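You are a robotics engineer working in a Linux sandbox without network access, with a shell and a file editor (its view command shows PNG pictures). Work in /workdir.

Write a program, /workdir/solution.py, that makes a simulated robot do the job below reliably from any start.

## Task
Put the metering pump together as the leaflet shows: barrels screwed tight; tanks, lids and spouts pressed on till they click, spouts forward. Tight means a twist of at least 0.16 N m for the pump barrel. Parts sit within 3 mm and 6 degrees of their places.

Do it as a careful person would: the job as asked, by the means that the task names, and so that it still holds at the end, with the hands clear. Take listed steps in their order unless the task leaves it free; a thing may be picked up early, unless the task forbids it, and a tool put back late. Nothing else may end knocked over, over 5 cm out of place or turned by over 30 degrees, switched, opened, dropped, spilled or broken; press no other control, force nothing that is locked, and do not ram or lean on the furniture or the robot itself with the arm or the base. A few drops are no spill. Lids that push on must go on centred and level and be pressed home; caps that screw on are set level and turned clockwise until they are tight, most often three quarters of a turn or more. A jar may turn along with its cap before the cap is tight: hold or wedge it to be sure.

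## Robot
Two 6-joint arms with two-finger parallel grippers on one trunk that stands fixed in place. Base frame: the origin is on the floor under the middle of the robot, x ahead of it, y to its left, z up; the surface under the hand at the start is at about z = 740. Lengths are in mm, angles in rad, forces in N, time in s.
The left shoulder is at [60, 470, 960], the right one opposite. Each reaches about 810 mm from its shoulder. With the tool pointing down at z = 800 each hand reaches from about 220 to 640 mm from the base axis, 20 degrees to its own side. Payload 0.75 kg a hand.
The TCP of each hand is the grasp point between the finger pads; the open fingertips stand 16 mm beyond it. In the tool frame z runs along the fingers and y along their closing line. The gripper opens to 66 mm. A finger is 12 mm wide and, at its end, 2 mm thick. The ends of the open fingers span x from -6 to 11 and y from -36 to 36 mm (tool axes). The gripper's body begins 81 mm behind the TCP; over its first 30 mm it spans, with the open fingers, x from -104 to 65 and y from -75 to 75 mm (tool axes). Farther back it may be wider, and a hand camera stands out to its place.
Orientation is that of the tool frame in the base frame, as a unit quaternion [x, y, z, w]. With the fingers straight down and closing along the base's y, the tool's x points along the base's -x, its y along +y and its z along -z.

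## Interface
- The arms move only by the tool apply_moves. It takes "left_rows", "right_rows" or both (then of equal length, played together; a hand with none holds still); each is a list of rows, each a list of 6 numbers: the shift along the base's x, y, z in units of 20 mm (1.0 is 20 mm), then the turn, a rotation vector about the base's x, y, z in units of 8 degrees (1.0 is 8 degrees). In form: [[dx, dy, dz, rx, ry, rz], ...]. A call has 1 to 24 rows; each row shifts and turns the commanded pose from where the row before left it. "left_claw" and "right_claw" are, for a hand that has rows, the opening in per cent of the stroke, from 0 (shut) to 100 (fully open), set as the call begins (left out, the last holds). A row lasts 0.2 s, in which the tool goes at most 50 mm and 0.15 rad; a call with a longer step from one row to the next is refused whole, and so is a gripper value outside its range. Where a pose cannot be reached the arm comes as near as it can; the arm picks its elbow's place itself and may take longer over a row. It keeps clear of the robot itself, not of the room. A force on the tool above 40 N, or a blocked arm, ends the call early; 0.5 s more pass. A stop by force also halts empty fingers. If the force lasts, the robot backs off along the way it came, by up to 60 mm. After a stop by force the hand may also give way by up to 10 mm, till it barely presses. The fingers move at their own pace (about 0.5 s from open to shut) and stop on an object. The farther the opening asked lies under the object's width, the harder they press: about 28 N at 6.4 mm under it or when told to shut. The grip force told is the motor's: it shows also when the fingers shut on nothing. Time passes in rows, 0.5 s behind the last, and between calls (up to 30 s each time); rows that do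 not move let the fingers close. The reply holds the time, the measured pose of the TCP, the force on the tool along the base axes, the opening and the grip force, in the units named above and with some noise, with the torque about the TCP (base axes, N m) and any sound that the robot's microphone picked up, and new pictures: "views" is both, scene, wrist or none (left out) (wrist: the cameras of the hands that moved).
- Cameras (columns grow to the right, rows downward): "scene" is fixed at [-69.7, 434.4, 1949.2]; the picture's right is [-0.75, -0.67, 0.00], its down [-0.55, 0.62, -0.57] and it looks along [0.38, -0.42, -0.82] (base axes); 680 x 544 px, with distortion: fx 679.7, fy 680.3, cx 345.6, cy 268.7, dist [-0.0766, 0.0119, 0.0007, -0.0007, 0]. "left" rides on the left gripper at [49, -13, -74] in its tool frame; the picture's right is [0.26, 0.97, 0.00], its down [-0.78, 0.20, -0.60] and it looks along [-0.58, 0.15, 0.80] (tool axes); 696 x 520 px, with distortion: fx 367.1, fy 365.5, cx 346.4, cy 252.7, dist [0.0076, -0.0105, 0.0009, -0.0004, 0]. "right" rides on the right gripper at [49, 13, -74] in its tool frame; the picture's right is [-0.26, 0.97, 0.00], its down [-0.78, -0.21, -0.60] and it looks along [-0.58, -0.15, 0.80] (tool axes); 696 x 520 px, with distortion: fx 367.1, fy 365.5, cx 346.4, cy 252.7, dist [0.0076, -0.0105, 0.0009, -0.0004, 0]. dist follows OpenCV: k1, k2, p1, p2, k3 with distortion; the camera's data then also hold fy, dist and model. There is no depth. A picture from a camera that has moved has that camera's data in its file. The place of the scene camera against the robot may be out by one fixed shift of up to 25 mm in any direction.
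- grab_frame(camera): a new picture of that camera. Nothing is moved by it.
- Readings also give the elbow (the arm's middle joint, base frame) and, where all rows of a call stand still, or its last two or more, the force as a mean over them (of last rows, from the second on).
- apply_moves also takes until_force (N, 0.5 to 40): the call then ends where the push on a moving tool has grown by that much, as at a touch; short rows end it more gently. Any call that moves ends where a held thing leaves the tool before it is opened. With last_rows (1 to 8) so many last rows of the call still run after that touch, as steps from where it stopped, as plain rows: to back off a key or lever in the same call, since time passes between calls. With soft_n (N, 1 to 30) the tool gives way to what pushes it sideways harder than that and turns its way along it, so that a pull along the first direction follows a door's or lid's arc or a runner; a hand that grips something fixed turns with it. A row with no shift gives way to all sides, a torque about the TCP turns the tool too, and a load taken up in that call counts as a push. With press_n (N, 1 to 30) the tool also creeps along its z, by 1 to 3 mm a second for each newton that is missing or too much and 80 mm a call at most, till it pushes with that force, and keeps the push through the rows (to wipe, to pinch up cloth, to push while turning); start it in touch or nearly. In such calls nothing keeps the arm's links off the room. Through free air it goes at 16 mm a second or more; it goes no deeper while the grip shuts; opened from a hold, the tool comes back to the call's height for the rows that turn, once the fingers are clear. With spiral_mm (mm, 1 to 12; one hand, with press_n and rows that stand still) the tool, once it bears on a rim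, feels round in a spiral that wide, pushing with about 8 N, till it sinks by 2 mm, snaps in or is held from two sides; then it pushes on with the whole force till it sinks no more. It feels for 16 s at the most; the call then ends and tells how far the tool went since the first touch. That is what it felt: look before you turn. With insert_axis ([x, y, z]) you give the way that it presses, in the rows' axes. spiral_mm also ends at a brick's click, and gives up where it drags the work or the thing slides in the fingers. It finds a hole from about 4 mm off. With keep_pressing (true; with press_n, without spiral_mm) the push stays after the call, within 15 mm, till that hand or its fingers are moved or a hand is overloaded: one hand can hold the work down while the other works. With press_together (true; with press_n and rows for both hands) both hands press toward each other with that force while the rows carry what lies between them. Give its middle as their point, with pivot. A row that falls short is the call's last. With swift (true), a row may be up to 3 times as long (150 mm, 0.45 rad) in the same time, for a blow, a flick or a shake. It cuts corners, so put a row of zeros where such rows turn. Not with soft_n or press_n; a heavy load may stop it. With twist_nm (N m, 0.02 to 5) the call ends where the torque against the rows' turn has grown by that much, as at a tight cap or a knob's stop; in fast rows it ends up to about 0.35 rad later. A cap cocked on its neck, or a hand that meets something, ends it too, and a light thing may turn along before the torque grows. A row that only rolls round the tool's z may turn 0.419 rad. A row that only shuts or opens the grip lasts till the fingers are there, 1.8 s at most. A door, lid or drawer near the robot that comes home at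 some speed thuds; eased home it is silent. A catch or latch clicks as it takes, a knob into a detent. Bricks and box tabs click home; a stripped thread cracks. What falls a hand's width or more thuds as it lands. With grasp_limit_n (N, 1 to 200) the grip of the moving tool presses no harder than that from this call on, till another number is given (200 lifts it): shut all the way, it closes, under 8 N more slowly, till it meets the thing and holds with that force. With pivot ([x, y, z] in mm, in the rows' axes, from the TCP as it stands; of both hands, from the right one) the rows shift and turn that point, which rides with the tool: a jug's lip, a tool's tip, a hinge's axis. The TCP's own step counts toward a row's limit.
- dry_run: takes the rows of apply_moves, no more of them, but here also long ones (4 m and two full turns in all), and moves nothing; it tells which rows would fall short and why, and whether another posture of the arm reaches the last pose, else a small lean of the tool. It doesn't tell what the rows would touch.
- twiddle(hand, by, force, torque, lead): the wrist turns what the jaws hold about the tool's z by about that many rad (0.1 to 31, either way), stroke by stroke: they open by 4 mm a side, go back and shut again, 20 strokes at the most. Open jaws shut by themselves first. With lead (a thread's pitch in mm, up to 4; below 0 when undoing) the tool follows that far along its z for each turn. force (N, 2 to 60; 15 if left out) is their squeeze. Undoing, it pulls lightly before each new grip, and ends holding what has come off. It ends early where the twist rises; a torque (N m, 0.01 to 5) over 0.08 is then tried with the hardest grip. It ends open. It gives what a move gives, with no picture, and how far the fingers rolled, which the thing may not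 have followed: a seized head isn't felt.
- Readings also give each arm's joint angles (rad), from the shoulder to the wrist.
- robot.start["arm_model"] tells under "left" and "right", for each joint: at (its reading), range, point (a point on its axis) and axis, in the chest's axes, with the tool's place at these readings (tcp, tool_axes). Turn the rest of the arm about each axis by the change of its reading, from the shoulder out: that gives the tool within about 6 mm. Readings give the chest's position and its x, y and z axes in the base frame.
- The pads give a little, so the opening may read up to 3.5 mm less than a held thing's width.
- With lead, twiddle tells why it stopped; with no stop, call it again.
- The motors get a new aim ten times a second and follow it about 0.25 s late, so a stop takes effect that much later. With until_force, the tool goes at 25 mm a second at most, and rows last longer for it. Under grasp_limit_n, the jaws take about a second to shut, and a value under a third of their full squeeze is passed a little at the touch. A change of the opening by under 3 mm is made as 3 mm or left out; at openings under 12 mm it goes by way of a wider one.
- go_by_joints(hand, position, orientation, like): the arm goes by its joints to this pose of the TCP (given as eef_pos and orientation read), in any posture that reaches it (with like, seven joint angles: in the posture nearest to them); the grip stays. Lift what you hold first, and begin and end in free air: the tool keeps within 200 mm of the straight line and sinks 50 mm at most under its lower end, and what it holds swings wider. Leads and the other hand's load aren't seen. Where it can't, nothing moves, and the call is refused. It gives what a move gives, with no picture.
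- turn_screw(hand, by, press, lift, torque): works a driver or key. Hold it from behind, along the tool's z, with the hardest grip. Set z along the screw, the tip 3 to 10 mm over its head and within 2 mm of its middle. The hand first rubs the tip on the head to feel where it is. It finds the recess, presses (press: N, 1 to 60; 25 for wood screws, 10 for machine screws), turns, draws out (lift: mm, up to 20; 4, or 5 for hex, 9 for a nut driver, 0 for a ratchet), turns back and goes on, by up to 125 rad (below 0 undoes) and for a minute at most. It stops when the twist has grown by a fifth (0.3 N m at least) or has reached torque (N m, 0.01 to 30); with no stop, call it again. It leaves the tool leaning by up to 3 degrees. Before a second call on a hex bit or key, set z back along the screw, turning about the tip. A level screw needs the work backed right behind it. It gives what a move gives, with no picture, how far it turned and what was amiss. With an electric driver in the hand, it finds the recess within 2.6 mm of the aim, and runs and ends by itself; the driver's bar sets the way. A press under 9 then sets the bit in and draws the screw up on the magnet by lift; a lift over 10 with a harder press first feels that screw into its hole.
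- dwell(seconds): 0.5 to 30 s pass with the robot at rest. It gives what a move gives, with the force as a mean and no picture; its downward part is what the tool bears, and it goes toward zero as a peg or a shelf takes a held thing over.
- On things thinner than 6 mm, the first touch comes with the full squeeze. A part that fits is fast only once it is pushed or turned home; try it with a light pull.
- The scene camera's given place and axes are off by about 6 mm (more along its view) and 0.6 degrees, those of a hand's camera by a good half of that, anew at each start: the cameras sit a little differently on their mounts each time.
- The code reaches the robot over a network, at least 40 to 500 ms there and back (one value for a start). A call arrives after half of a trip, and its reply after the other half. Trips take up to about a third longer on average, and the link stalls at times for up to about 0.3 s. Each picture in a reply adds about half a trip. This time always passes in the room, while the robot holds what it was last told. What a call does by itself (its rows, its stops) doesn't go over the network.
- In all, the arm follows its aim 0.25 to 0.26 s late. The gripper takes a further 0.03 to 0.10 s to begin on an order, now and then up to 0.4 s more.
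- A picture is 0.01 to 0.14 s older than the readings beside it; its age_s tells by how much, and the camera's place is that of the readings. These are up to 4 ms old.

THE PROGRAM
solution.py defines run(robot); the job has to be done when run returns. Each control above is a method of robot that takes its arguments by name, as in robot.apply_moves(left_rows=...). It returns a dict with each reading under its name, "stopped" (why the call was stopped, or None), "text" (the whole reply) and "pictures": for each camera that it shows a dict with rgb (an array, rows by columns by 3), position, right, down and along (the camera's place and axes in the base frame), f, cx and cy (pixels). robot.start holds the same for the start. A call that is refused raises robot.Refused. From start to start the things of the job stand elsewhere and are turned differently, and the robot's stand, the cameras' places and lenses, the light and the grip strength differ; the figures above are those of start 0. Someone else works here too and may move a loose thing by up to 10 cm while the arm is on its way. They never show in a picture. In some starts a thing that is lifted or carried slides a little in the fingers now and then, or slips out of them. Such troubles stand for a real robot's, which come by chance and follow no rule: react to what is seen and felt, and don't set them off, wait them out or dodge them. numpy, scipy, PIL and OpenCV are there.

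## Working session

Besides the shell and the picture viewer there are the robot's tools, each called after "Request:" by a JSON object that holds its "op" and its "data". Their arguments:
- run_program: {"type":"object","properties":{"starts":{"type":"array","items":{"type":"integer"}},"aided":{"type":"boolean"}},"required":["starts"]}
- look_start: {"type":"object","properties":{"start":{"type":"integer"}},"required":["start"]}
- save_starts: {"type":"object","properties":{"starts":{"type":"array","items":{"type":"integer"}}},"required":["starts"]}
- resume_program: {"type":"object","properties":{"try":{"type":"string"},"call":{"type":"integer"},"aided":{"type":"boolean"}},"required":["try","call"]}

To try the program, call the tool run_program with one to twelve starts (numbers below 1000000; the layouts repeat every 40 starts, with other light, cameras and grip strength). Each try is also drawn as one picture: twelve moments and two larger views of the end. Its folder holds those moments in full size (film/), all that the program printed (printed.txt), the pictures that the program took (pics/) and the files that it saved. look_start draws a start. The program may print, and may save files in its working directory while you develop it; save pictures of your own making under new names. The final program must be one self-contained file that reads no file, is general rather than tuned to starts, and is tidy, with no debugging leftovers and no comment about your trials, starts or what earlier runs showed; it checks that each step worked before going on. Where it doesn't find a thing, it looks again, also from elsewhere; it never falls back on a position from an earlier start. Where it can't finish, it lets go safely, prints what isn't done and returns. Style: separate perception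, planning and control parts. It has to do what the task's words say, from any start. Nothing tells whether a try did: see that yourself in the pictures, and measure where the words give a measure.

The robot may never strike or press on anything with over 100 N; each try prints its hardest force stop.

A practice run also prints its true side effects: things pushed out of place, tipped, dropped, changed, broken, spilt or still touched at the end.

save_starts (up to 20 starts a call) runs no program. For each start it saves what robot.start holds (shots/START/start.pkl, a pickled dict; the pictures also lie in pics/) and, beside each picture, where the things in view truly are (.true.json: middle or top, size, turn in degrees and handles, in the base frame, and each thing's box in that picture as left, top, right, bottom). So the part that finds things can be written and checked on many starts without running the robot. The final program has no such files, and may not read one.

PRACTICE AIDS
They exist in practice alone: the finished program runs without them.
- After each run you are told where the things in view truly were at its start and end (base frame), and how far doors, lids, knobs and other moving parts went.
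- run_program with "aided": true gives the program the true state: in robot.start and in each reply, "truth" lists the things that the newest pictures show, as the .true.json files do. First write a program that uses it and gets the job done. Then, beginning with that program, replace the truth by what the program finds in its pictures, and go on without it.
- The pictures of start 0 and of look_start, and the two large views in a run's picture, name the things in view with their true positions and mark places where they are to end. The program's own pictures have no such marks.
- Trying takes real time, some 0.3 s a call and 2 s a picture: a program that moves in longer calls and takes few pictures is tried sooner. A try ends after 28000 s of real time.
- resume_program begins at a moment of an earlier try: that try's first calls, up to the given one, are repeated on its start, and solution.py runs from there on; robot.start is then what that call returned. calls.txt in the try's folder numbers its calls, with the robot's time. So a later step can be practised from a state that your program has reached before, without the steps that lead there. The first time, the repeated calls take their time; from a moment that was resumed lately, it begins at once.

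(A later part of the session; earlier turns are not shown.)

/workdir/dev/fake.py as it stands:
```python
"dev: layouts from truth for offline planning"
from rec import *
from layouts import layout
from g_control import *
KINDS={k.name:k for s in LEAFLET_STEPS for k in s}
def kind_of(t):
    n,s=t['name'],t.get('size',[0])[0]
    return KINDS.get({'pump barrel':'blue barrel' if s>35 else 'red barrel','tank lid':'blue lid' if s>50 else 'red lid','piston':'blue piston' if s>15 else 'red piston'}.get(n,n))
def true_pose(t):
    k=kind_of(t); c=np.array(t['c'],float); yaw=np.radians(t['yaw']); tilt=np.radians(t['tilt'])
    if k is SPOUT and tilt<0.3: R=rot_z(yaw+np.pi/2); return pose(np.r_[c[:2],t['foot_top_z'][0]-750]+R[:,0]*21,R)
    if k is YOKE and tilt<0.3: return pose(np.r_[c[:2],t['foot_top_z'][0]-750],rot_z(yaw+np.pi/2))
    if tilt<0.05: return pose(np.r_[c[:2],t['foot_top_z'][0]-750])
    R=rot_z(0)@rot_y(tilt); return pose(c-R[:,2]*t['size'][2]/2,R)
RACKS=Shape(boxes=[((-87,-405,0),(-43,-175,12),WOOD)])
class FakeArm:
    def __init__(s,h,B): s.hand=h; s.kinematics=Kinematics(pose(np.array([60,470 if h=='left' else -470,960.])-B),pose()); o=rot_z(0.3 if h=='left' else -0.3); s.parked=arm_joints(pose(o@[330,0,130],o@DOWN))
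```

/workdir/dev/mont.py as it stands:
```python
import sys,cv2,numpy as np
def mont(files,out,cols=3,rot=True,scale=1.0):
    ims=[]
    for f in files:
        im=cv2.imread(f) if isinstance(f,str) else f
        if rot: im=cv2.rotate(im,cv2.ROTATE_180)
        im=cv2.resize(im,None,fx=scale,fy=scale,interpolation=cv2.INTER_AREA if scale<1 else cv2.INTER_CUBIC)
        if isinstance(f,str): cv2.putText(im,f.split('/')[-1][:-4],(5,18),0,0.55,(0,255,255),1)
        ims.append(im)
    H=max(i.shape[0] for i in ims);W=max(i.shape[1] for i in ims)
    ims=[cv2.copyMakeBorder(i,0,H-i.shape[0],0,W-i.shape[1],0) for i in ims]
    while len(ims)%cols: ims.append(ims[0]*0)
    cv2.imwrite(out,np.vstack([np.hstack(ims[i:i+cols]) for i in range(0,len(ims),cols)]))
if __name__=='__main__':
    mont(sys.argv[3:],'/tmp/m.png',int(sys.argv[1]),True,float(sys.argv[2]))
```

```bash
cd /workdir && cat src/d_finding.py && cat dev/harness.py && cat dev/pic.py && ls runs | tail -12
```

```text
from c2_world import *
# =============================================================================================
# Perception: finding things
# =============================================================================================


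def search_base(view, height, middle, span, yaws):
    """The level pose, with the plate's top at a height, in which the base's coloured marks fit a view best."""
    cell, half = 3.0, 30
    marks = np.mgrid[-half:half + 1, -half:half + 1].reshape(2, -1).T * cell
    count = int(span / cell) + half
    ground = middle + np.mgrid[-count:count + 1, -count:count + 1].transpose(1, 2, 0) * cell
    pixels = view.project(np.dstack([ground, np.full(ground.shape[:2], height)]))
    blue, red, green = (view.match(material, pixels) * view.sees(pixels) for material in (BLUE, RED, GREEN))
    best = (-np.inf, None)
    for yaw in yaws:
        points = np.c_[marks @ rot_z(yaw)[:2, :2], np.full(len(marks), PLATE_TOP)]
        seen = cast([(BASE, pose())], Z * 1e4, unit(points - Z * 1e4))[1].reshape(2 * half + 1, -1)
        plate = (seen == GREY).astype(np.float32)
        score = sum(cv2.matchTemplate(found.astype(np.float32), (seen == material) * share - plate * blame, cv2.TM_CCORR)
                    for found, material, share, blame in
                    ((blue, BLUE, np.float32(1), 0.3), (red, RED, np.float32(1), 0.3), (green, GREEN, np.float32(0), 0.15)))
        row, column = np.unravel_index(score.argmax(), score.shape)
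        share = score.max() / np.isin(seen, (BLUE, RED)).sum()
        if share > best[0]:
            best = share, pose([*ground[row + half, column + half], height - PLATE_TOP], rot_z(yaw))
    return best


def search_leaflet(views):
    """The pose of the leaflet's front, which stands behind the board and is brighter than what is around it."""
    along = np.linspace(-1, 1, 9)
    rim = np.array([(0, 200 * a, 0) for a in along] + [(0, 210 * s, 130 + 120 * a) for a in along for s in (1, -1)])
    out = np.array([-Z] * 9 + [Y, -Y] * 9) * 6
    poses = np.array([pose([x, y, TABLE_TOP], rot_z(yaw) @ rot_y(LEAFLET_LEAN)) for x in range(200, 360, 8)
                      for y in range(-160, 161, 10) for yaw in np.radians(np.arange(-26, 27, 2))])
    inner, outer = ((rim + side * out) @ poses[:, :3, :3].transpose(0, 2, 1) + poses[:, None, :3, 3] for side in (-1, 1))
    score = np.zeros(len(poses))
    for view in views:
        a, b = view.project(inner), view.project(outer)
        rise = np.clip(view.brightness(a) - view.brightness(b), -0.15, 0.15)
        score += (rise * view.match(WHITE, a) * view.sees(a) * view.sees(b)).sum(1)
    return fit_pose(views, LEAFLET, poses[score.argmax()], spread([8, 8, 1], [0.3, 1, 2]), [(BOARD, pose())])


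@dataclass
class Sketch:
    """How a shape should look in a view, on a grid of pixels."""
    pixels: np.ndarray
    cell: float             # area of a cell of the grid (px)
    on: np.ndarray          # where the shape shows
    material: np.ndarray
    height: np.ndarray      # of the point that shows


def sketch(view, shape, T, others=()):
    corners = view.project(move(T, shape.edge_points[::3]))
    low, high = np.maximum(corners.min(0), 0), np.minimum(corners.max(0), view.size)
    if (high <= low).any():
        return None
    step = max(1.0, math.sqrt((high - low).prod()) / 22)
    pixels = np.dstack(np.meshgrid(*(np.arange(a - 3 * step, b + 3 * step, step) for a, b in zip(low, high))))
    rays = view.rays(pixels.reshape(-1, 2))
    depth, material, body, _ = cast([(shape, T), *others], view.eye, rays)
    height = view.eye[2] + rays[:, 2] * np.where(body == 0, depth, 0)
    return Sketch(pixels, step ** 2, *(a.reshape(pixels.shape[:2]) for a in (body == 0, material, height)))


def likeness(views, kind, T, others, unseen=0.0):
    """How well the colours on and around a thing in a pose agree with the views (0 to 1).

    A thing whose own colour would be hidden gets the value unseen for that.
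    """
    sums = np.zeros((3, 2))
    for view in views:
        drawn = sketch(view, kind.shape, T, others)
        if drawn is None:
            continue
        seen, coloured = view.sees(drawn.pixels), drawn.material == kind.colour
        colour, green = view.match(kind.colour, drawn.pixels), view.match(GREEN, drawn.pixels)
        near, beyond = (cv2.dilate(drawn.on.astype(np.uint8), np.ones((size, size))) > 0 for size in (3, 7))
        for k, (where, agreement) in enumerate(((drawn.on & coloured, colour), (drawn.on & ~coloured, 1 - green),
                                                (beyond & ~near & ~coloured, 1 - colour))):
            sums[k] += agreement[where & seen].sum(), (where & seen).sum()
    colour, rest, around = (sums[:, 0] + [10 * unseen, 1, 1]) / (sums[:, 1] + [10, 1, 1])
    return colour * (0.4 + 0.6 * rest) * around


def ground_under(point, bodies):
    """The height of the table, the board or the base under a point."""
    return 300 - cast([body for body in bodies if body[0] in (BASE, BOARD, TABLE)], point * [1, 1, 0] + 300 * Z, -Z[None])[0][0]


def facing(views, point, count=5):
    """The nearest views that have a point in sight."""
    return sorted((view for view in views if view.sees(view.project(point))),
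                  key=lambda view: np.linalg.norm(view.eye - point))[:count]


def point_at(view, pixel, height):
    ray = view.rays(pixel[None])[0]
    return view.eye + np.multiply.outer((height - view.eye[2]) / ray[2], ray)


def strange_patches(views, colour, bodies):
    """Patches of a colour that show against the ground, in more than one view: (view, middle, area)."""
    patches, places = [], []
    plain = np.array([shape in (BOARD, TABLE, RACK.shape) for shape, _ in bodies] + [False])
    for view in views:
        _, labels, stats, middles = cv2.connectedComponentsWithStats((view.maps[colour] > 110) * view.free)
        for label in np.flatnonzero(stats[1:, 4] >= 12) + 1:
            pixels = np.argwhere(labels == label)[::stats[label, 4] // 12, ::-1]
            rays = view.rays(pixels)
            depth, material, body, _ = cast(bodies, view.eye, rays)
            on_plate = (material == GREY) & (np.abs(view.eye[2] + depth * rays[:, 2] - PLATE_TOP) < 2)
            if rays[:, 2].max() > -0.35 or ((plain[body] | on_plate) & (material != colour)).mean() < 0.5:
                continue
            inmost = pixels[np.linalg.norm(pixels - middles[label], axis=1).argmin()]
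            points = point_at(view, inmost, np.arange(TABLE_TOP, 100, 3))
            seen, same = np.zeros((2, len(points)))
            for other in views:
                at = other.project(points)
                seen, same = seen + other.sees(at), same + other.sees(at) * other.match(colour, at)
            support = (same - 1) / np.maximum(seen - 1, 1) * (np.abs(points[:, :2] - [60, 0]) < [290, 560]).all(1)
            if support.max() > 0.3:
                patches.append((view, middles[label], stats[label, 4]))
                places.append(points[support.argmax()])
    order = sorted(range(len(patches)), key=lambda k: -patches[k][2])
    return [patches[k] for rank, k in enumerate(order)
            if sum(np.linalg.norm(places[k] - places[j]) < 15 for j in order[:rank]) < 4]


def guesses(view, middle, area, kind, attitudes, bodies):
    """Poses in which a thing would account for a patch of its colour."""
    grounds = {round(max(ground_under(point_at(view, middle, height), bodies), TABLE_TOP)) for height in (-8, 15, 35)}
    for ground, attitude in itertools.product(grounds, attitudes):
        centre = move(attitude, kind.shape.centre)
        T = shifted(attitude, point_at(view, middle, ground + centre[2]) - centre)
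        if not (drawn := sketch(view, kind.shape, T)):
            continue
        count, labels = cv2.connectedComponents((drawn.on & (drawn.material == kind.colour)).astype(np.uint8))
        for patch in (labels == label for label in range(1, count)):
            if 0.3 < area / (patch.sum() * drawn.cell) < 2.5:
                height = drawn.height[patch].mean()
                yield shifted(T, point_at(view, middle, height) - point_at(view, drawn.pixels[patch].mean(0), height))


def has_room(kind, T, bodies):
    """Whether a thing in a pose is clear of the known bodies; the wooden ones are fixed on the board."""
    if kind.colour == WOOD and abs(ground_under(T[:3, 3], bodies)) > 1:
        return False
    points = move(T, kind.shape.surface[::7])
    return all(shape.distance(move(inverse(at), points)).min() > -4 for shape, at in bodies
               if shape not in (BOARD, TABLE, RACK.shape)
               and np.linalg.norm(move(at, shape.centre) - points[0]) < shape.bound + 2 * kind.shape.bound)


def examine(views, kind, T, bodies, level):
    """Fits a thing from a rough pose, kept level or free to tilt; gives the fit's merit and its pose."""
    near = facing(views, move(T, kind.shape.centre))
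    if len(near) < 2:
        return 0.0, T
    fit = fit_pose(near, kind.shape, T, spread([6, 6, 2], [0.5, 0.5, 8]) if level else spread(6, 15), bodies)
    merit = fit.share * math.sqrt(likeness(near, kind, fit.pose, bodies)) * has_room(kind, fit.pose, bodies)
    trace('     try',kind.name,round(fit.share,2),round(merit,2),fit.pose[:3,3],round(np.degrees(tilt_of(fit.pose)))) #dev
    return merit * (1 if level else 0.88), fit.pose


def leanings(kind, T, bodies):
    """Poses near a level one in which a thing would be propped up on something."""
    for lean, azimuth in itertools.product((0.2, 0.45), np.radians(np.arange(0, 360, 90))):
        leaning = turned(T, from_rotvec(rot_z(azimuth) @ X * lean), move(T, kind.shape.centre))
        points = move(leaning, kind.shape.surface)
        sunk = max(ground_under(point, bodies) - point[2] for point in points[points[:, 2].argsort()[:40:4]])
        yield shifted(leaning, Z * np.clip(sunk, -10, 10))


def find_thing(views, kind, bodies):
    """The best pose, beside the known bodies, of a thing of a kind in the views; or None."""
    patches, found = strange_patches(views, kind.colour, bodies), [(0.0, None)]
    for up in kind.ups:
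        attitudes, tried = kind.resting(up), []
        poses = {tuple(np.rint(T[:3] / [0.1, 0.1, 0.1, 5]).flat): T
                 for patch in patches for T in guesses(*patch, kind, attitudes, bodies)}
        ranked = [(likeness(facing(views, move(T, kind.shape.centre), 3), kind, T, bodies), T)
                  for T in poses.values() if has_room(kind, T, bodies)]
        trace('   ranked',len(patches),len(ranked)) #dev
        for rough, T in sorted(ranked, key=itemgetter(0), reverse=True):
            if rough > 0.12 and len(tried) < 12 and sum(np.linalg.norm(T[:3, 3] - at) < 25 for at in tried) < 4:
                tried.append(T[:3, 3])
                found.append(examine(views, kind, T, bodies, True))
        merit, T = max(found, key=itemgetter(0))
        if 0.15 < merit < 0.7 and kind.colour != WOOD:
            found += [examine(views, kind, leaning, bodies, False) for leaning in leanings(kind, T, bodies)]
        if merit > 0.4:
            break
    merit, T = max(found, key=itemgetter(0))
    trace('  found',kind.name,round(merit,2)) #dev
    return T if merit > 0.28 else None
# ---------------- dev harness: records calls, logs traces and changes of the truth
import resource,sys,time,traceback,pickle,glob,os,gzip; sys.path.insert(0,'/workdir/dev')
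from rec import Recorder
_run=run
def _shared(robot):
    d={k:v for k,v in globals().items() if isinstance(v,(Kind,Shape)) or isinstance(v,type) and v.__module__==Job.__module__}
    for kind in [k for s in LEAFLET_STEPS for k in s]+[RACK,PEG]: d['k:'+kind.name]=kind; d['s:'+kind.name]=kind.shape
    d['robot']=robot; return d
def _save(job,robot,path):
    ids={id(v):k for k,v in _shared(robot).items()}
    class P(pickle.Pickler):
        def persistent_id(s,o): return ids.get(id(o))
    with gzip.open(path,'wb',1) as f: P(f).dump(job)
def _load(robot,path):
    d=_shared(robot)
    class U(pickle.Unpickler):
        def persistent_load(s,k): return d[k]
    return U(gzip.open(path,'rb')).load()
def run(robot):
    robot=Recorder(robot); log=open('log.txt','w'); t0=time.time()
    def out(*a):
        if a[0]=='job': robot.job=a[1]; return
        if a[0]=='leg': _save(robot.job,robot,f'state_{robot.n-1}.pkl'); return
        print(f'[{robot.n-1}]',*a,file=log,flush=True)
        if a[0] in('=====','TROUBLE'): print(f'      t={robot.t:.0f} real={time.time()-t0:.0f} cpu={time.process_time():.0f}',file=log,flush=True)
    TRACE.append(lambda *a: a[0] in('     try','   ranked') or out(*a)); robot.log=out
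    try:
        if robot.start['t']>1:
            path=open('/workdir/dev/resume.txt').read().strip(); job=robot.job=_load(robot,path); robot.n=int(path.split('_')[-1][:-4])+1
            robot.B=np.array(pickle.load(open(os.path.dirname(path)+'/B.pkl','rb'))); pickle.dump(robot.B,open('B.pkl','wb'))
            Lookout.survey=lambda s: None
            try: job.assemble()
            except Trouble as trouble: print('Giving up',trouble)
            job.finish()
        else: _run(robot)
    except Exception: out(traceback.format_exc()); print('EXCEPTION')
    out(f'END t={robot.t:.0f} real={time.time()-t0:.0f} cpu={time.process_time():.0f} rss={resource.getrusage(resource.RUSAGE_SELF).ru_maxrss//1024}')
"pic.py run n n n ... : montage of the pictures of calls"
from rec import *
from mont import mont
C=load(f'/workdir/runs/{sys.argv[1]}/calls.pkl'); ims=[]
for n in map(int,sys.argv[2:]):
    while not C[n][2]['pictures']: n-=1
    for c,p in decode(C[n][2])['pictures'].items():
        im=np.ascontiguousarray((255*(p['rgb'][:,:,::-1]/255)**0.8).astype(np.uint8)); im=cv2.rotate(im,cv2.ROTATE_180) if c!='scene' else im; cv2.putText(im,str(n),(5,25),0,0.9,(0,255,255),2); ims.append(im)
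mont(ims,'/tmp/m.png',min(len(ims),2 if len(ims)<5 else 3),False,1.0 if len(ims)<5 else 0.75)
022_start20
022_start3
022_start4
022_start5
023_start0
023_start13
023_start15
023_start17
023_start2
023_start20
023_start4
023_start9
```

```bash
cd /workdir && for s in 15 0 4 13 9; do echo "######## $s"; awk '/===== spout/{f=1} f' runs/023_start$s/log.txt | grep -v -E "settle|lower|press|base |refit" | cut -c1-220 | head -48; done
```

```text
######## 15
[708] ===== spout -1 2.1 [('left', 25, 6, [119, 223, 0]), ('left', 25, 6, [-67, -20, 29])]
      t=1214 real=1235 cpu=92
[717]    reached [-0.44 -1.03  1.59 -0.01 -0.05  0.07]
[719]    shut 4.5 6 32.9 [ 0.51 -1.68  1.44 -0.1  -0.27  0.16]
[720]    standing 0.62 67 [-0.4  -0.11 -0.26  0.39  0.31  0.35]
[722]       TRUTH spout [129, 242, 59] foot 24.0 tilt 0 yaw 155
[722]    held 0.67 66 [ 0.15  0.12  0.16  0.   -0.19 -0.  ] | moved 0.67 68 [ 0.09  0.02  0.03 -0.04 -0.1   0.02]
[722]   -->  -1 [-67.67 -20.8   29.8 ] 1.6
[722]    aside [ 0.  0. 35.]
[725]       TRUTH spout [-89, -19, 99] foot 64.0 tilt 1 yaw -90
[725]    held 0.82 55 [ 0.63  0.35 -2.58  0.34 -0.71  0.27] | moved 0.82 56 [ 0.7   0.35 -2.68  0.34 -0.72  0.26]
[728]       TRUTH spout [-90, -21, 80] foot 45.0 tilt 1 yaw -90
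[728]    held 0.79 47 [ 0.48  0.33 -2.48  0.33 -0.55  0.34] | moved 0.8 51 [ 0.71  0.34 -2.81  0.33 -0.61  0.24]
[751]       TRUTH spout [-89, -20, 65] foot 30.0 tilt 0 yaw -91
[751] ===== spout 1 1.2 [('left', 15, 6, [-71, 386, 1]), ('left', 15, 6, [-67, 20, 29])]
      t=1280 real=1291 cpu=95
[761]    reached [-0.06  0.2   1.27  0.09  0.18 -0.13]
[763]    shut 4.5 6 32.5 [-0.25 -0.84  1.1  -0.31  0.16 -0.18]
[764]       TRUTH spout [-67, 407, 35] foot 0.0 tilt 0 yaw 167
[764]    standing 0.48 35 [-0.64 -0.12 -0.21 -0.29  1.02 -0.91]
[766]       TRUTH spout [-66, 404, 61] foot 26.0 tilt 0 yaw 167
[766]    held 0.46 35 [-0.08 -0.19 -0.06 -0.14  0.07 -0.2 ] | moved 0.48 38 [-0.09 -0.28 -0.28  0.07  0.02 -0.29]
[766]   -->  1 [-67.23  20.83  29.41] 0.7
[766]    aside [-13.2   49.76  35.  ]
[769]       TRUTH spout [-100, 73, 87] foot 50.0 tilt 5 yaw -96
[769]    held 0.22 10 [-1.03  0.35  0.02  0.19  1.24 -0.24] | moved 0.57 33 [ 5.39 -0.94 -9.92 -1.58 -7.42 -0.31]
[769] TROUBLE the spout has slid in the fingers
      t=1317 real=1322 cpu=97
[770]    held 0.55 32 [-0.43  0.12  0.48  0.21  0.47 -0.07] | moved 0.55 33 [ 0.03  0.04 -0.26  0.18  0.42 -0.15]
[770]   -->  1 [-67.23  20.83  29.41] 1.3
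[770]    aside [-13.4  49.7  35. ]
[772]       TRUTH spout [-99, 73, 99] foot 63.0 tilt 2 yaw -96
[772]    held 0.52 27 [-0.06  0.01  0.3   0.05  0.07 -0.04] | moved 0.49 27 [ 0.69 -0.08 -1.13  0.16  0.14 -0.01]
[775]       TRUTH spout [-88, 24, 81] foot 45.0 tilt 3 yaw -96
[775]    held 0.59 39 [-0.23  0.06  0.41  0.15  0.27 -0.17] | moved 0.59 39 [-0.28  0.08  0.37  0.22  0.58 -0.18]
[788]       TRUTH spout [-84, 23, 77] foot 40.0 tilt 3 yaw -98; spout [-89, -20, 65] foot 30.0 tilt 0 yaw -91
[788]    held 0.54 35 [-0.66  0.55  0.07  0.41  0.61 -0.45] | moved 0.55 34 [ 0.06  0.43 -0.81  0.17 -0.18 -0.39]
[788]    standing 0.51 32 [ 0.97 -0.14 -1.87 -0.27  0.11 -0.02]
[788]    missed [ 4.46  0.51 10.1 ]
[807]       TRUTH spout [-88, 24, 65] foot 30.0 tilt 0 yaw -100
[816] END t=1396 real=1387 cpu=100 rss=328
######## 0
[720] ===== spout -1 3.1 [('left', 42, 20, [-22, 269, 0]), ('left', 42, 20, [-67, -20, 29])]
      t=1283 real=1277 cpu=101
[728]    reached [-0.54 -0.1   0.37 -0.12  0.22 -0.15]
[730]    shut 18.7 20 28.2 [-0.28 -0.7   0.05 -0.21 -0.05 -0.05]
[731]    standing 0.52 55 [ 0.12 -0.02  0.17  0.11  0.16  0.2 ]
[733]       TRUTH spout [-10, 286, 60] foot 25.0 tilt 0 yaw 144
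[733]    held 0.54 56 [ 0.04  0.08 -0.04  0.27 -0.22  0.01] | moved 0.54 55 [ 0.03  0.08 -0.05  0.28 -0.23  0.  ]
[733]   -->  -1 [-67.72 -20.22  29.99] 1.7
[733]    aside [ 0.  0. 35.]
[736]       TRUTH spout [-88, -19, 100] foot 65.0 tilt 0 yaw -90
[736]    held 0.48 54 [ 0.17  0.02 -0.31  0.02 -0.02  0.12] | moved 0.5 56 [-0.09  0.07 -0.33  0.27  1.85  0.38]
[739]       TRUTH spout [-89, -19, 80] foot 45.0 tilt 1 yaw -90
[739]    held 0.56 63 [-0.04  0.02 -0.2   0.07  0.15  0.04] | moved 0.58 64 [-0.09  0.04 -0.31  0.16  1.23  0.28]
[757]       TRUTH spout [-89, -21, 65] foot 30.0 tilt 0 yaw -90
[757] ===== spout 1 5.6 [('left', 42, 20, [133, 261, 0]), ('left', 42, 20, [-67, 20, 29])]
      t=1346 real=1341 cpu=105
[765]    reached [-1.09  1.29 -1.62 -0.    0.06 -0.24]
[769]    shut 18.9 20 28.4 [ 1.96 -0.97  0.18 -0.33 -0.56  0.04]
[770]       TRUTH spout [146, 242, 35] foot 0.0 tilt 0 yaw 33
[770]    standing 0.28 23 [ 0.07  0.88 -0.05  0.29  0.7   0.08]
[772]       TRUTH spout [145, 244, 56] foot 21.0 tilt 0 yaw 32
[772]    held 0.41 34 [ 0.   -0.15 -1.41  0.11 -0.27 -0.01] | moved 0.48 40 [-1.01 -1.38 -0.46 -0.44  0.18  0.01]
[772]   -->  1 [-67.84  20.58  29.69] 4.3
[772]    aside [ 0.  0. 35.]
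[775]       TRUTH spout [-90, 19, 102] foot 67.0 tilt 1 yaw -86
[775]    held 0.37 29 [-0.21 -0.28 -0.35 -0.51  0.19  0.  ] | moved 0.45 36 [-0.86  1.27 -0.68  0.23  0.55 -0.02]
[778]       TRUTH spout [-89, 17, 86] foot 51.0 tilt 0 yaw -85
[778]    held 0.49 40 [ 0.03  0.12  0.08 -0.06 -0.15  0.  ] | moved 0.49 41 [-0.02  0.2   0.1   0.1  -0.08  0.01]
[795]       TRUTH spout [-89, 19, 65] foot 30.0 tilt 0 yaw -85
[804] END t=1434 real=1418 cpu=109 rss=328
######## 4
[834] ===== spout -1 1.6 [('left', 15, 6, [-19, 386, 0]), ('left', 15, 6, [-67, -20, 29])]
      t=1368 real=1404 cpu=116
[843]    reached [ 0.49 -0.13  0.13 -0.02 -0.12  0.04]
[845]    shut 4.6 6 32.2 [ 0.39 -0.31 -0.12 -0.01 -0.08  0.07]
[846]    standing 0.38 25 [-0.4  -0.2  -0.31 -0.95  0.05 -0.51]
[848]       TRUTH spout [-38, 395, 61] foot 25.0 tilt 1 yaw -113
[848]    held 0.42 30 [-0.13  0.02 -0.04  0.02  0.27 -0.42] | moved 0.41 30 [-0.09  0.01 -0.13  0.06  0.35 -0.42]
[848]   -->  -1 [-67.29 -20.46  29.84] 0.8
[848]    aside [-11.06 -43.62  35.  ]
[851]       TRUTH spout [-99, -63, 100] foot 64.0 tilt 1 yaw -95
[851]    held 0.45 21 [ 0.    0.12 -0.37  0.21  0.06  0.11] | moved 0.57 31 [ 1.06 -0.12 -0.69 -0.39 -2.05 -0.02]
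[854]       TRUTH spout [-87, -19, 86] foot 49.0 tilt 4 yaw -95
[854]    held 0.48 26 [-1.52  0.12  1.09  0.29  2.07 -0.06] | moved 0.54 30 [ 0.74 -0.13 -0.08 -0.29 -1.69 -0.04]
[865]       TRUTH spout [-87, -19, 75] foot 38.0 tilt 3 yaw -98
[865]    held 0.38 21 [-1.69  0.73  1.81  0.51  1.97 -0.57] | moved 0.46 26 [ 1.42  0.08 -0.72 -0.38 -2.93 -0.27]
[865]    standing 0.38 23 [ 0.54 -0.04 -1.45  0.39 -0.17 -0.54]
[865]    missed [ 1.09 -0.48 10.  ]
[888]       TRUTH spout [-88, -18, 65] foot 30.0 tilt 0 yaw -97
[888] ===== spout 1 1.7 [('left', 15, 6, [-15, 242, 0]), ('left', 15, 6, [-67, 20, 29])]
      t=1454 real=1473 cpu=119
[898]    reached [ 0.97  0.56 -0.67  0.11  0.08  0.06]
[900]    shut 4.6 6 32.5 [ 0.56  0.15 -1.18 -0.04  0.04  0.13]
[901]    standing 0.64 55 [-0.24  0.02 -0.12  0.18  0.32 -0.03]
[903]       TRUTH spout [5, 244, 59] foot 24.0 tilt 0 yaw 98
[903]    held 0.66 60 [ 0.14 -0.05  0.07 -0.14 -0.05 -0.16] | moved 0.71 64 [ 0.07 -0.07 -0.3   0.25 -1.32  0.44]
[903]   -->  1 [-67.53  20.4   29.58] 0.8
[903]    aside [-25.28  44.84  35.  ]
[906]       TRUTH spout [-117, 65, 99] foot 63.0 tilt 0 yaw -90
[906]    held 0.61 50 [-0.26  0.09  0.35  0.22  0.14  0.05] | moved 0.61 51 [-0.2   0.09  0.15  0.16  0.12  0.04]
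[909]       TRUTH spout [-89, 20, 84] foot 49.0 tilt 0 yaw -90
[909]    held 0.85 59 [-0.25  0.1   0.19  0.17  0.15  0.14] | moved 0.87 61 [-0.28  0.1   0.24  0.15  0.16  0.17]
[926]       TRUTH spout [-89, 21, 65] foot 30.0 tilt 0 yaw -90
[936] END t=1538 real=1542 cpu=123 rss=328
######## 13
[738] ===== spout -1 1.5 [('left', 15, 6, [-76, 315, 0]), ('left', 15, 6, [-67, -21, 29])]
      t=1451 real=1414 cpu=116
[748]    reached [-0.51 -0.01  0.44  0.1   0.1  -0.29]
[750]    shut 4.7 6 33.3 [-0.22  0.03 -0.23  0.11  0.06  0.03]
[751]       TRUTH spout [-58, 326, 35] foot 0.0 tilt 0 yaw 120
[751]    standing 0.35 40 [ 0.68  0.01 -0.11  0.16 -0.58 -0.68]
[753]       TRUTH spout [-57, 325, 58] foot 23.0 tilt 1 yaw 121
[753]    held 0.47 50 [-0.13 -0.39 -0.29 -0.53  0.04 -0.09] | moved 0.47 51 [-0.77 -1.12 -1.84 -2.97  2.32  0.38]
[753]   -->  -1 [-67.44 -21.21  29.77] 0.8
[753]    aside [ 0.  0. 35.]
[756]       TRUTH spout [-88, -23, 101] foot 66.0 tilt 0 yaw -84
[756]    held 0.57 53 [ 0.29  0.3  -0.42  0.38 -0.23 -0.23] | moved 0.58 54 [ 0.34  0.33 -0.53  0.34 -0.15 -0.21]
[759]       TRUTH spout [-90, -24, 81] foot 46.0 tilt 0 yaw -84
[759]    held 0.59 53 [ 0.28  0.28 -0.38  0.62 -0.51 -0.11] | moved 0.57 51 [ 0.29  0.28 -0.42  0.55 -0.41 -0.08]
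[767]       TRUTH spout [-88, -23, 74] foot 39.0 tilt 0 yaw -84
[767]    held 0.5 43 [ 0.12  0.34 -0.5   0.62 -0.18 -0.01] | moved 0.5 43 [ 0.17  0.37 -0.56  0.67 -0.26 -0.06]
[767]    standing 0.5 43 [ 0.05  0.07 -0.15  0.17  0.01 -0.26]
[767]    missed [ 0.21  0.07 10.1 ]
[791]       TRUTH spout [-89, -23, 65] foot 30.0 tilt 0 yaw -84; spout [-66, 209, 35] foot 0.0 tilt 0 yaw 22
[791] ===== spout 1 1.5 [('left', 15, 6, [-73, 229, 0]), ('left', 15, 6, [-67, 19, 28])]
      t=1546 real=1495 cpu=119
[800]    reached [-0.28  0.56  0.07  0.19 -0.13  0.01]
[802]    shut 4.7 6 33.4 [-0.39  0.8  -0.3  -0.01  0.08  0.09]
[803]       TRUTH spout [-68, 209, 35] foot 0.0 tilt 1 yaw 18
[803]    standing 0.33 21 [ 0.18 -0.09 -0.21  0.37 -0.47 -0.29]
[805]       TRUTH spout [-67, 208, 59] foot 24.0 tilt 1 yaw 18
[805]    held 0.48 31 [-0.13  0.28 -0.45  0.45  0.07 -0.19] | moved 0.48 32 [-0.12  0.28 -0.36  0.59  0.1  -0.15]
[805]   -->  1 [-67.92  19.92  28.97] 0.7
[805]    aside [-12.95  49.82  35.  ]
[808]       TRUTH spout [-103, 73, 98] foot 62.0 tilt 2 yaw -94
[808]    held 0.55 22 [ 0.5   0.01  0.18 -0.22 -0.61 -0.14] | moved 0.58 22 [ 0.49  0.01  0.31 -0.23 -0.75 -0.09]
[811]       TRUTH spout [-88, 21, 83] foot 46.0 tilt 2 yaw -95
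[811]    held 0.43 20 [-0.18  0.23  0.03  0.3   0.28  0.15] | moved 0.49 25 [ 0.7  -0.01 -0.39 -0.33 -1.65 -0.18]
[834]       TRUTH spout [-89, 22, 65] foot 30.0 tilt 0 yaw -96
[837]       TRUTH spout [-89, -23, 65] foot 30.0 tilt 0 yaw -84
[844] END t=1651 real=1585 cpu=122 rss=334
######## 9
[744] ===== spout -1 3.6 [('left', 35, 20, [-20, 274, 0]), ('left', 35, 20, [-67, -21, 30])]
      t=1608 real=1503 cpu=97
[753]    reached [0.67 0.13 0.67 0.01 0.14 0.2 ]
[755]    shut 18.6 20 32.7 [ 1.51 -0.28  0.59 -0.03  0.05  0.2 ]
[756]       TRUTH spout [-22, 295, 35] foot 0.0 tilt 1 yaw -172
[756]    standing 0.55 59 [ 0.31 -0.16 -0.28  0.09 -0.46  0.56]
[758]       TRUTH spout [-24, 296, 57] foot 22.0 tilt 0 yaw -172
[758]    held 0.59 63 [-0.05  0.03  0.01  0.11  0.04  0.02] | moved 0.59 63 [-0.05  0.03 -0.01  0.21  0.04  0.04]
[758]   -->  -1 [-67.19 -21.02  30.07] 1.2
[758]    aside [ 0.  0. 35.]
[761]       TRUTH spout [-87, -22, 105] foot 70.0 tilt 0 yaw -90
[761]    held 0.56 65 [-0.06 -0.   -0.21  0.1   0.68  0.05] | moved 0.56 65 [-0.03 -0.02 -0.25  0.12  0.92  0.09]
[764]       TRUTH spout [-90, -21, 85] foot 50.0 tilt 1 yaw -90
[764]    held 0.6 69 [-0.08 -0.03 -0.18  0.07  0.53 -0.03] | moved 0.6 69 [-0.04 -0.04 -0.25  0.08  0.85  0.07]
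[789]       TRUTH spout [-88, -21, 65] foot 30.0 tilt 0 yaw -90
[789] ===== spout 1 4.0 [('left', 25, 6, [-49, 369, 0]), ('left', 25, 6, [-67, 20, 29])]
      t=1700 real=1592 cpu=100
[792]       TRUTH spout [-71, 370, 35] foot 0.0 tilt 0 yaw -90
[797]    reached [ 1.84  0.57  0.27  0.18 -0.25  0.26]
[799]    shut 4.6 6 32.9 [ 2.7  -0.07  0.62  0.09 -0.39  0.24]
[800]    standing 0.68 65 [ 0.36 -0.03  0.39 -0.32 -0.06  0.14]
[802]       TRUTH spout [-71, 370, 58] foot 23.0 tilt 0 yaw -90
[802]    held 0.73 73 [ 0.61  0.   -0.1   0.01 -0.76 -0.17] | moved 0.76 73 [ 0.78  0.   -0.33  0.   -0.79 -0.23]
[802]   -->  1 [-67.23  20.73  29.29] 2.6
[802]    aside [ 0.  0. 35.]
[805]       TRUTH spout [-87, 20, 103] foot 68.0 tilt 0 yaw -90
[805]    held 0.79 64 [ 0.46  0.15  0.13  0.21 -0.52 -0.09] | moved 0.8 64 [ 0.48  0.15  0.11  0.21 -0.5  -0.1 ]
[808]       TRUTH spout [-89, 20, 85] foot 50.0 tilt 0 yaw -90
[808]    held 0.81 66 [ 0.45  0.18  0.1   0.25 -0.35 -0.06] | moved 0.81 66 [ 0.5   0.18  0.02  0.25 -0.27 -0.07]
[829]       TRUTH spout [-88, 20, 65] foot 30.0 tilt 0 yaw -90
[838] END t=1808 real=1681 cpu=103 rss=328
```

```bash
cd /workdir && cat dev/rec.py; cat dev/t_plan.py; cat src/b_shapes.py; grep -n "out of reach" -B3 -A3 runs/023_start17/log.txt | cut -c1-250 | head -50
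```

```text
"dev only: records calls and views"
import sys,pickle,time,cv2,numpy as np
sys.path.insert(0,'/workdir/src')
np.set_printoptions(precision=2,suppress=True,linewidth=200)
class Recorder:
    def __init__(s,robot): s.robot=robot; s.Refused=robot.Refused; s.truth=robot.start.get('truth'); s.start=robot.start; s.f=open('calls.pkl','wb'); s.n=0; s.t=0; s.seen={}; s.log=None; s.B=None; s.dump('start',{},robot.start)
    def dump(s,name,kw,r):
        d=dict(r); d['pictures']={c:{**p,'rgb':cv2.imencode('.png',np.ascontiguousarray(p['rgb']))[1]} for c,p in r.get('pictures',{}).items()}
        pickle.dump((name,kw,d),s.f); s.f.flush(); s.n+=1
        s.t=r.get('t',s.t)
        if r.get('truth') and d['pictures']:
            s.truth=r['truth']
            for t in s.truth:
                if t['name']=='pump base' and s.B is None: s.B=np.r_[t['centre'][:2],750]; pickle.dump(s.B,open('B.pkl','wb'))
            new=[]
            for t in s.truth:
                if not all(k in t for k in ('size','tilt','foot_top_z','yaw')): continue
                key=(t['name'],t['size'][0]); c=np.array(t['centre'],float); old=s.seen.setdefault(key,[])
                if not any(np.abs(c-o).max()<1.5 and abs(t['tilt']-tl)<2 for o,tl in old[-6:]):
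                    old.append((c,t['tilt']))
                    if s.B is not None and s.n>40: new.append(f"{t['name']} {(c-s.B).astype(int).tolist()} foot {t['foot_top_z'][0]-750} tilt {t['tilt']} yaw {t['yaw']:.0f}")
            if new and s.log: s.log('      TRUTH','; '.join(new))
    def __getattr__(s,name):
        def call(**kw):
            r=getattr(s.robot,name)(**kw); s.dump(name,kw,r); return r
        return call
def load(path):
    out=[]
    with open(path,'rb') as f:
        while True:
            try: out.append(pickle.load(f))
            except (EOFError,pickle.UnpicklingError): return out
def decode(d):
    return {**d,'pictures':{c:{**p,'rgb':cv2.imdecode(p['rgb'],1)} for c,p in d['pictures'].items()}}
class Replay:
    class Refused(Exception): pass
    class End(BaseException): pass
    def __init__(s,run): s.calls=load(f'/workdir/runs/{run}/calls.pkl'); s.start=decode(s.calls[0][2]); s.n=1; s.truth=s.start.get('truth')
    def __getattr__(s,name):
        def call(**kw):
            if s.n>=len(s.calls): raise s.End()
            n,k,d=s.calls[s.n]; s.n+=1
            if n!=name or set(k)!=set(kw): print('DIVERGED at',s.n-1,n,list(k),name,list(kw)); raise s.End()
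            if d.get('truth'): s.truth=d['truth']
            return decode(d)
        return call
from fake import *
def true_world(T):
    W=World()
    for t in T:
        k=kind_of(t)
        if not k: continue
        P=true_pose(t); free=[p for p in W.parts if p.kind is k and p.pose is None]
        if free and not any(p.pose is not None and np.linalg.norm(p.pose[:3,3]-P[:3,3])<5 for p in W.parts): free[0].pose=P; W.note_peg(free[0])
    W.holders+=[Part(RACK,pose([-66,-290,0])),Part(PEG,pose([-51,300,0])),Part(PEG,pose([-51,370,0]))]
    leaf=[t for t in T if 'leaflet' in t['name']]
    if leaf: R=rot_z(np.radians(leaf[0]['yaw']+90)); W.leaflet=(LEAFLET,pose(leaf[0]['c']*[1,1,0]-R[:,0]*52-10*Z,R@rot_y(LEAFLET_LEAN)))
    else: W.leaflet=(LEAFLET,pose([max([262]+[p.centre[0]+75 for p in W.parts if p.pose is not None and abs(p.centre[1])<260]),0,-10],rot_y(LEAFLET_LEAN)))
    return W
if __name__=='__main__':
  for k in map(int,sys.argv[1:]):
    B,T=layout(k); arms=[FakeArm(h,B) for h in('left','right')]; W=true_world(T); print('==',k,B[:2].astype(int),end=' ')
    while steps:=W.open_steps():
        step=sorted(steps[0],key=lambda t:t[1]*(1 if t[0] is SPOUT or B[1]>=0 else -1)); kind,side=step[0]; t0=time.time(); txt=''
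        P=[p for p in W.parts if p.kind is kind and not p.mounted]; K=[p for p in P if p.pose is not None]
        if not K: p=P[0]; txt='?'
        for n in range(6*bool(K)):
            seat=seat_station(W,K[0],side); legs=[(p,plan_way(arms,W,p,seat)) for p in K]; legs=[l for l in legs if l[1]]
            if not legs and (r:=plan_room(arms,W,K[0],seat)): legs=[r]; txt+=f'[{r[0].kind.name}->{r[1].visits[1].pose[:2,3].astype(int)}]'
            if not legs: p=K[0]; txt+=f'FAIL{p.pose[:3,3].astype(int)}'; break
            p,leg=min(legs,key=lambda l:l[1].cost); a,b=leg.visits[:2]; G=a.grasp.tool; arm=a.arm; kin=arm.kinematics
            txt+=f"{arm.hand[0]}{np.degrees(np.arctan2(-G[2,0],-G[2,2])):.0f}"+('t' if a.grasp.width==6 else '')
            sp=Space(W.bodies()); q=kin.solve(a.grasp.standoff(a.tool))
            if route(kin,sp,arm.parked,q,a.grasp.opening) is None: txt+='!in'
            p.pose=None; sp=Space(W.bodies())
            if route(kin,sp,kin.solve(shifted(a.tool,Z*a.station.lift)),kin.solve(shifted(b.tool,Z*b.station.lift)),a.grasp.width,(kind.shape,inverse(G))) is None: txt+='!carry'
            p.pose=b.pose; sp=Space(W.bodies())
            if route(kin,sp,kin.solve(a.grasp.standoff(b.tool)),arm.parked,a.grasp.opening) is None: txt+='!out'
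            if b.station is seat: break
            txt+='>'
        p.pose=W.seat(kind,side); p.side=side
        print(f"{kind.family[:2]}{'+' if side>0 else '-'}{txt}"+(f"({time.time()-t0:.0f}s)" if time.time()-t0>6 else ''),end=' ',flush=True)
    print()
from a_geometry import *
# =============================================================================================
# The kit: shapes of the parts and their places on the pump base (mm)
# =============================================================================================

GREEN, BLUE, RED, BRASS, WOOD, GREY, WHITE, BLACK, UNKNOWN = range(9)


class Shape:
    """A union of cylinders (end, end, radius, material) and boxes (corner, corner, material)."""

    def __init__(self, rods=(), boxes=()):
        self.foot = np.array([r[0] for r in rods], float).reshape(-1, 3)
        span = np.array([r[1] for r in rods], float).reshape(-1, 3) - self.foot
        self.axis, self.length = unit(span), np.linalg.norm(span, axis=1)
        self.radius = np.array([r[2] for r in rods], float)
        self.low = np.array([b[0] for b in boxes], float).reshape(-1, 3)
        self.high = np.array([b[1] for b in boxes], float).reshape(-1, 3)
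        self.material = np.array([piece[-1] for piece in (*rods, *boxes)])
        self._sample_edges()
        self._sample_surface()
        ends = np.array([self.edge_points.min(0), self.edge_points.max(0)])
        self.centre, self.top = ends.mean(0), ends[1, 2]
        self.bound = np.linalg.norm(self.edge_points - self.centre, axis=1).max()

    def _sample_edges(self):
        """Points along the rims and box edges, and along the axes for the cylinders' flanks."""
        edges, flanks = [], []
        for k, (foot, axis, length, radius) in enumerate(
                zip(self.foot, self.axis, self.length, self.radius)):
            count = int(np.clip(radius * 4, 12, 72))
            angle = np.arange(count) * 2 * math.pi / count
            out = np.c_[np.cos(angle), np.sin(angle), np.zeros(count)] @ align(Z, axis).T
            gap = 2 * math.pi * radius / count
            for height in (0, length) if length > 0.5 else (length,):
                edges += [(foot + axis * height + o * radius, np.cross(axis, o) * gap, k) for o in out]
            count = int(length / 2)
            flanks += [(foot + axis * length * (i + 0.5) / count, axis * length / count, k)
                       for i in range(count)]
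        for k, (low, high) in enumerate(zip(self.low, self.high), len(self.foot)):
            for along, a, b in itertools.product(range(3), (0, 1), (0, 1)):
                count = int(np.clip((high - low)[along] / 2.5, 1, 50))
                step = np.eye(3)[along] * (high - low) / count
                start = low + np.roll([0, a, b], along) * (high - low)
                edges += [(start + step * (i + 0.5), step, k) for i in range(count)]
        self.edge_points, self.edge_steps, self.edge_pieces = map(np.array, zip(*edges))
        self.flanks = tuple(map(np.array, zip(*flanks))) if flanks else None

    def _sample_surface(self):
        """Points all over the cylinders and along the boxes' edges."""
        points = [self.edge_points[self.edge_pieces >= len(self.foot)]]
        for foot, axis, length, radius in zip(self.foot, self.axis, self.length, self.radius):
            rings = [(radius, height) for height in np.linspace(0, length, int(length / 6) + 2)]
            rings += itertools.product(np.arange(radius - 6, 0, -6), (0, length))
            for size, height in rings:
                angle = np.linspace(0, 2 * math.pi, int(size) + 5, endpoint=False)
                ring = np.c_[np.cos(angle), np.sin(angle), 0 * angle] * size
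                points.append(foot + axis * height + ring @ align(Z, axis).T)
        points = np.vstack(points)
        self.surface = points[self.distance(points) > -0.5]

    def edges(self, eye):
        """Points that may lie on an outline seen from the eye, their tangents and their pieces."""
        if self.flanks is None:
            return self.edge_points, self.edge_steps, self.edge_pieces
        centre, step, piece = self.flanks
        axis, radius = self.axis[piece], self.radius[piece, None]
        out = eye - centre
        out -= axis * (out * axis).sum(1, keepdims=True)
        ratio = np.minimum(radius / (np.linalg.norm(out, axis=1, keepdims=True) + 1e-9), 1)
        middle = centre + unit(out) * radius * ratio
        side = np.cross(axis, unit(out)) * radius * np.sqrt(1 - ratio ** 2)
        return (np.vstack([self.edge_points, middle + side, middle - side]),
                np.vstack([self.edge_steps, step, step]), np.r_[self.edge_pieces, piece, piece])

    def cast(self, eye, rays):
        """How far each unit ray goes to the shape (inf if it misses), and the piece that it hits."""
        start = eye - self.foot
        start_along = (start * self.axis).sum(1)
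        ray_along = rays @ self.axis.T + 1e-12
        a = np.maximum(1 - ray_along ** 2, 1e-12)
        b = rays @ start.T - ray_along * start_along
        c = (start ** 2).sum(1) - start_along ** 2 - self.radius ** 2
        root = np.sqrt(np.maximum(b * b - a * c, 0))
        caps = -start_along / ray_along, (self.length - start_along) / ray_along
        slabs = [(corner - eye) / (rays[:, None] + 1e-12) for corner in (self.low, self.high)]
        enter = np.hstack([np.maximum((-b - root) / a, np.minimum(*caps)), np.minimum(*slabs).max(2)])
        leave = np.hstack([np.minimum((-b + root) / a, np.maximum(*caps)), np.maximum(*slabs).min(2)])
        enter[(enter >= leave) | (enter < 0)] = np.inf
        return enter.min(1), enter.argmin(1)

    def distance(self, points):
        """Signed distance of each point from the shape."""
        start = points[:, None] - self.foot
        along = (start * self.axis).sum(2)
        rods = np.stack([np.sqrt(np.maximum((start ** 2).sum(2) - along ** 2, 0)) - self.radius,
                         np.abs(along - self.length / 2) - self.length / 2], 2)
        boxes = np.maximum(self.low - points[:, None], points[:, None] - self.high)
        return np.hstack([np.linalg.norm(np.maximum(d, 0), axis=2) + np.minimum(d.max(2), 0)
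                          for d in (rods, boxes)]).min(1)


def stack(sections, at=(0, 0)):
    """Upright cylinders (bottom, top, radius, material) on one axis."""
    return [((*at, bottom), (*at, top), radius, material) for bottom, top, radius, material in sections]


53-[81]    refit blue barrel 0.92 0.95 76 True [ 0.05 -0.84  0.36 -0.13 -0.2  -0.42]
54-[81]    refit spout 0.83 1.0 5 False [-0.13 -0.82 -0.01  0.02 -0.    0.  ]
55-[81]    refit spout 0.0 0.0 0 False [0. 0. 0. 0. 0. 0.]
56:[84] TROUBLE the left arm was stopped (out of reach)
57-      t=248 real=390 cpu=81
58-[84] ===== blue barrel 1 6.2 [('left', 45, 32.5, [-76, 198, 16]), ('left', 45, 32.5, [-18, 45, 30])]
59-      t=248 real=391 cpu=83
60-[88]    refit blue barrel 0.89 0.92 79 True [ 0.09 -0.9   0.44 -0.08 -0.12 -0.42]
61-[88]    refit spout 0.54 0.75 14 False [-0.3  -0.92 -0.   -0.03  0.26 -0.12]
62-[88]    refit spout 0.0 0.0 0 False [0. 0. 0. 0. 0. 0.]
63:[91] TROUBLE the left arm was stopped (out of reach)
64-      t=268 real=401 cpu=84
65-[91] ===== blue barrel 1 6.2 [('left', 45, 32.5, [-76, 198, 16]), ('left', 45, 32.5, [-18, 45, 30])]
66-      t=268 real=402 cpu=85
67-[95]    refit blue barrel 0.86 0.9 79 True [-0.18 -0.66  0.54 -0.09 -0.14 -0.47]
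68-[95]    refit spout 0.46 0.8 12 False [-0.41 -0.81  0.   -0.02  0.2  -0.07]
69-[95]    refit spout 0.0 0.0 0 False [0. 0. 0. 0. 0. 0.]
70:[98] TROUBLE the left arm was stopped (out of reach)
71-      t=287 real=412 cpu=86
72-[98] ===== blue barrel 1 6.2 [('left', 45, 32.5, [-76, 198, 16]), ('left', 45, 32.5, [-18, 45, 30])]
73-      t=287 real=414 cpu=87
74-[102]    refit blue barrel 0.87 0.9 79 True [ 0.   -0.5   0.53 -0.13 -0.19 -0.35]
75-[102]    refit spout 0.82 1.0 3 False [-0.3  -0.42 -0.    0.01 -0.01  0.  ]
76-[102]    refit spout 0.0 0.0 0 False [0. 0. 0. 0. 0. 0.]
77:[105] TROUBLE the left arm was stopped (out of reach)
78-      t=307 real=424 cpu=88
79-[105] ===== blue barrel 1 6.2 [('left', 45, 32.5, [-76, 198, 16]), ('left', 45, 32.5, [-18, 45, 30])]
80-      t=307 real=426 cpu=90
81-[109]    refit blue barrel 0.89 0.93 78 True [-0.14 -0.62  0.44 -0.1  -0.16 -0.28]
82-[109]    refit spout 0.45 0.74 12 False [-0.49 -0.94  0.   -0.06  0.39 -0.04]
83-[109]    refit spout 0.0 0.0 0 False [0. 0. 0. 0. 0. 0.]
84:[112] TROUBLE the left arm was stopped (out of reach)
85-      t=327 real=436 cpu=91
86-[112] ===== blue barrel 1 6.2 [('left', 45, 32.5, [-76, 198, 16]), ('left', 45, 32.5, [-18, 45, 30])]
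87-      t=327 real=437 cpu=92
88-[116]    refit blue barrel 0.86 0.9 79 True [-0.04 -0.7   0.59 -0.07 -0.11 -0.4 ]
89-[116]    refit spout 0.56 0.85 6 False [-0.37 -0.74 -0.    0.02 -0.01  0.  ]
90-[116]    refit spout 0.0 0.0 0 False [0. 0. 0. 0. 0. 0.]
91:[119] TROUBLE the left arm was stopped (out of reach)
92-      t=346 real=447 cpu=93
93-[119] ===== blue barrel 1 6.2 [('left', 45, 32.5, [-76, 198, 16]), ('left', 45, 32.5, [-18, 45, 30])]
94-      t=346 real=449 cpu=95
95-[123]    refit blue barrel 0.87 0.9 79 True [ 0.03 -0.67  0.52 -0.1  -0.15 -0.41]
96-[123]    refit spout 0.52 0.76 15 False [-0.37 -0.83 -0.    0.05  0.28 -0.18]
97-[123]    refit spout 0.0 0.0 0 False [0. 0. 0. 0. 0. 0.]
98:[126] TROUBLE the left arm was stopped (out of reach)
99-      t=366 real=459 cpu=96
100-[126] ===== blue barrel 1 6.2 [('left', 45, 32.5, [-76, 198, 16]), ('left', 45, 32.5, [-18, 45, 30])]
101-      t=366 real=460 cpu=97
102-[130]    refit blue barrel 0.89 0.93 79 True [-0.18 -0.61  0.46 -0.09 -0.14 -0.29]
```

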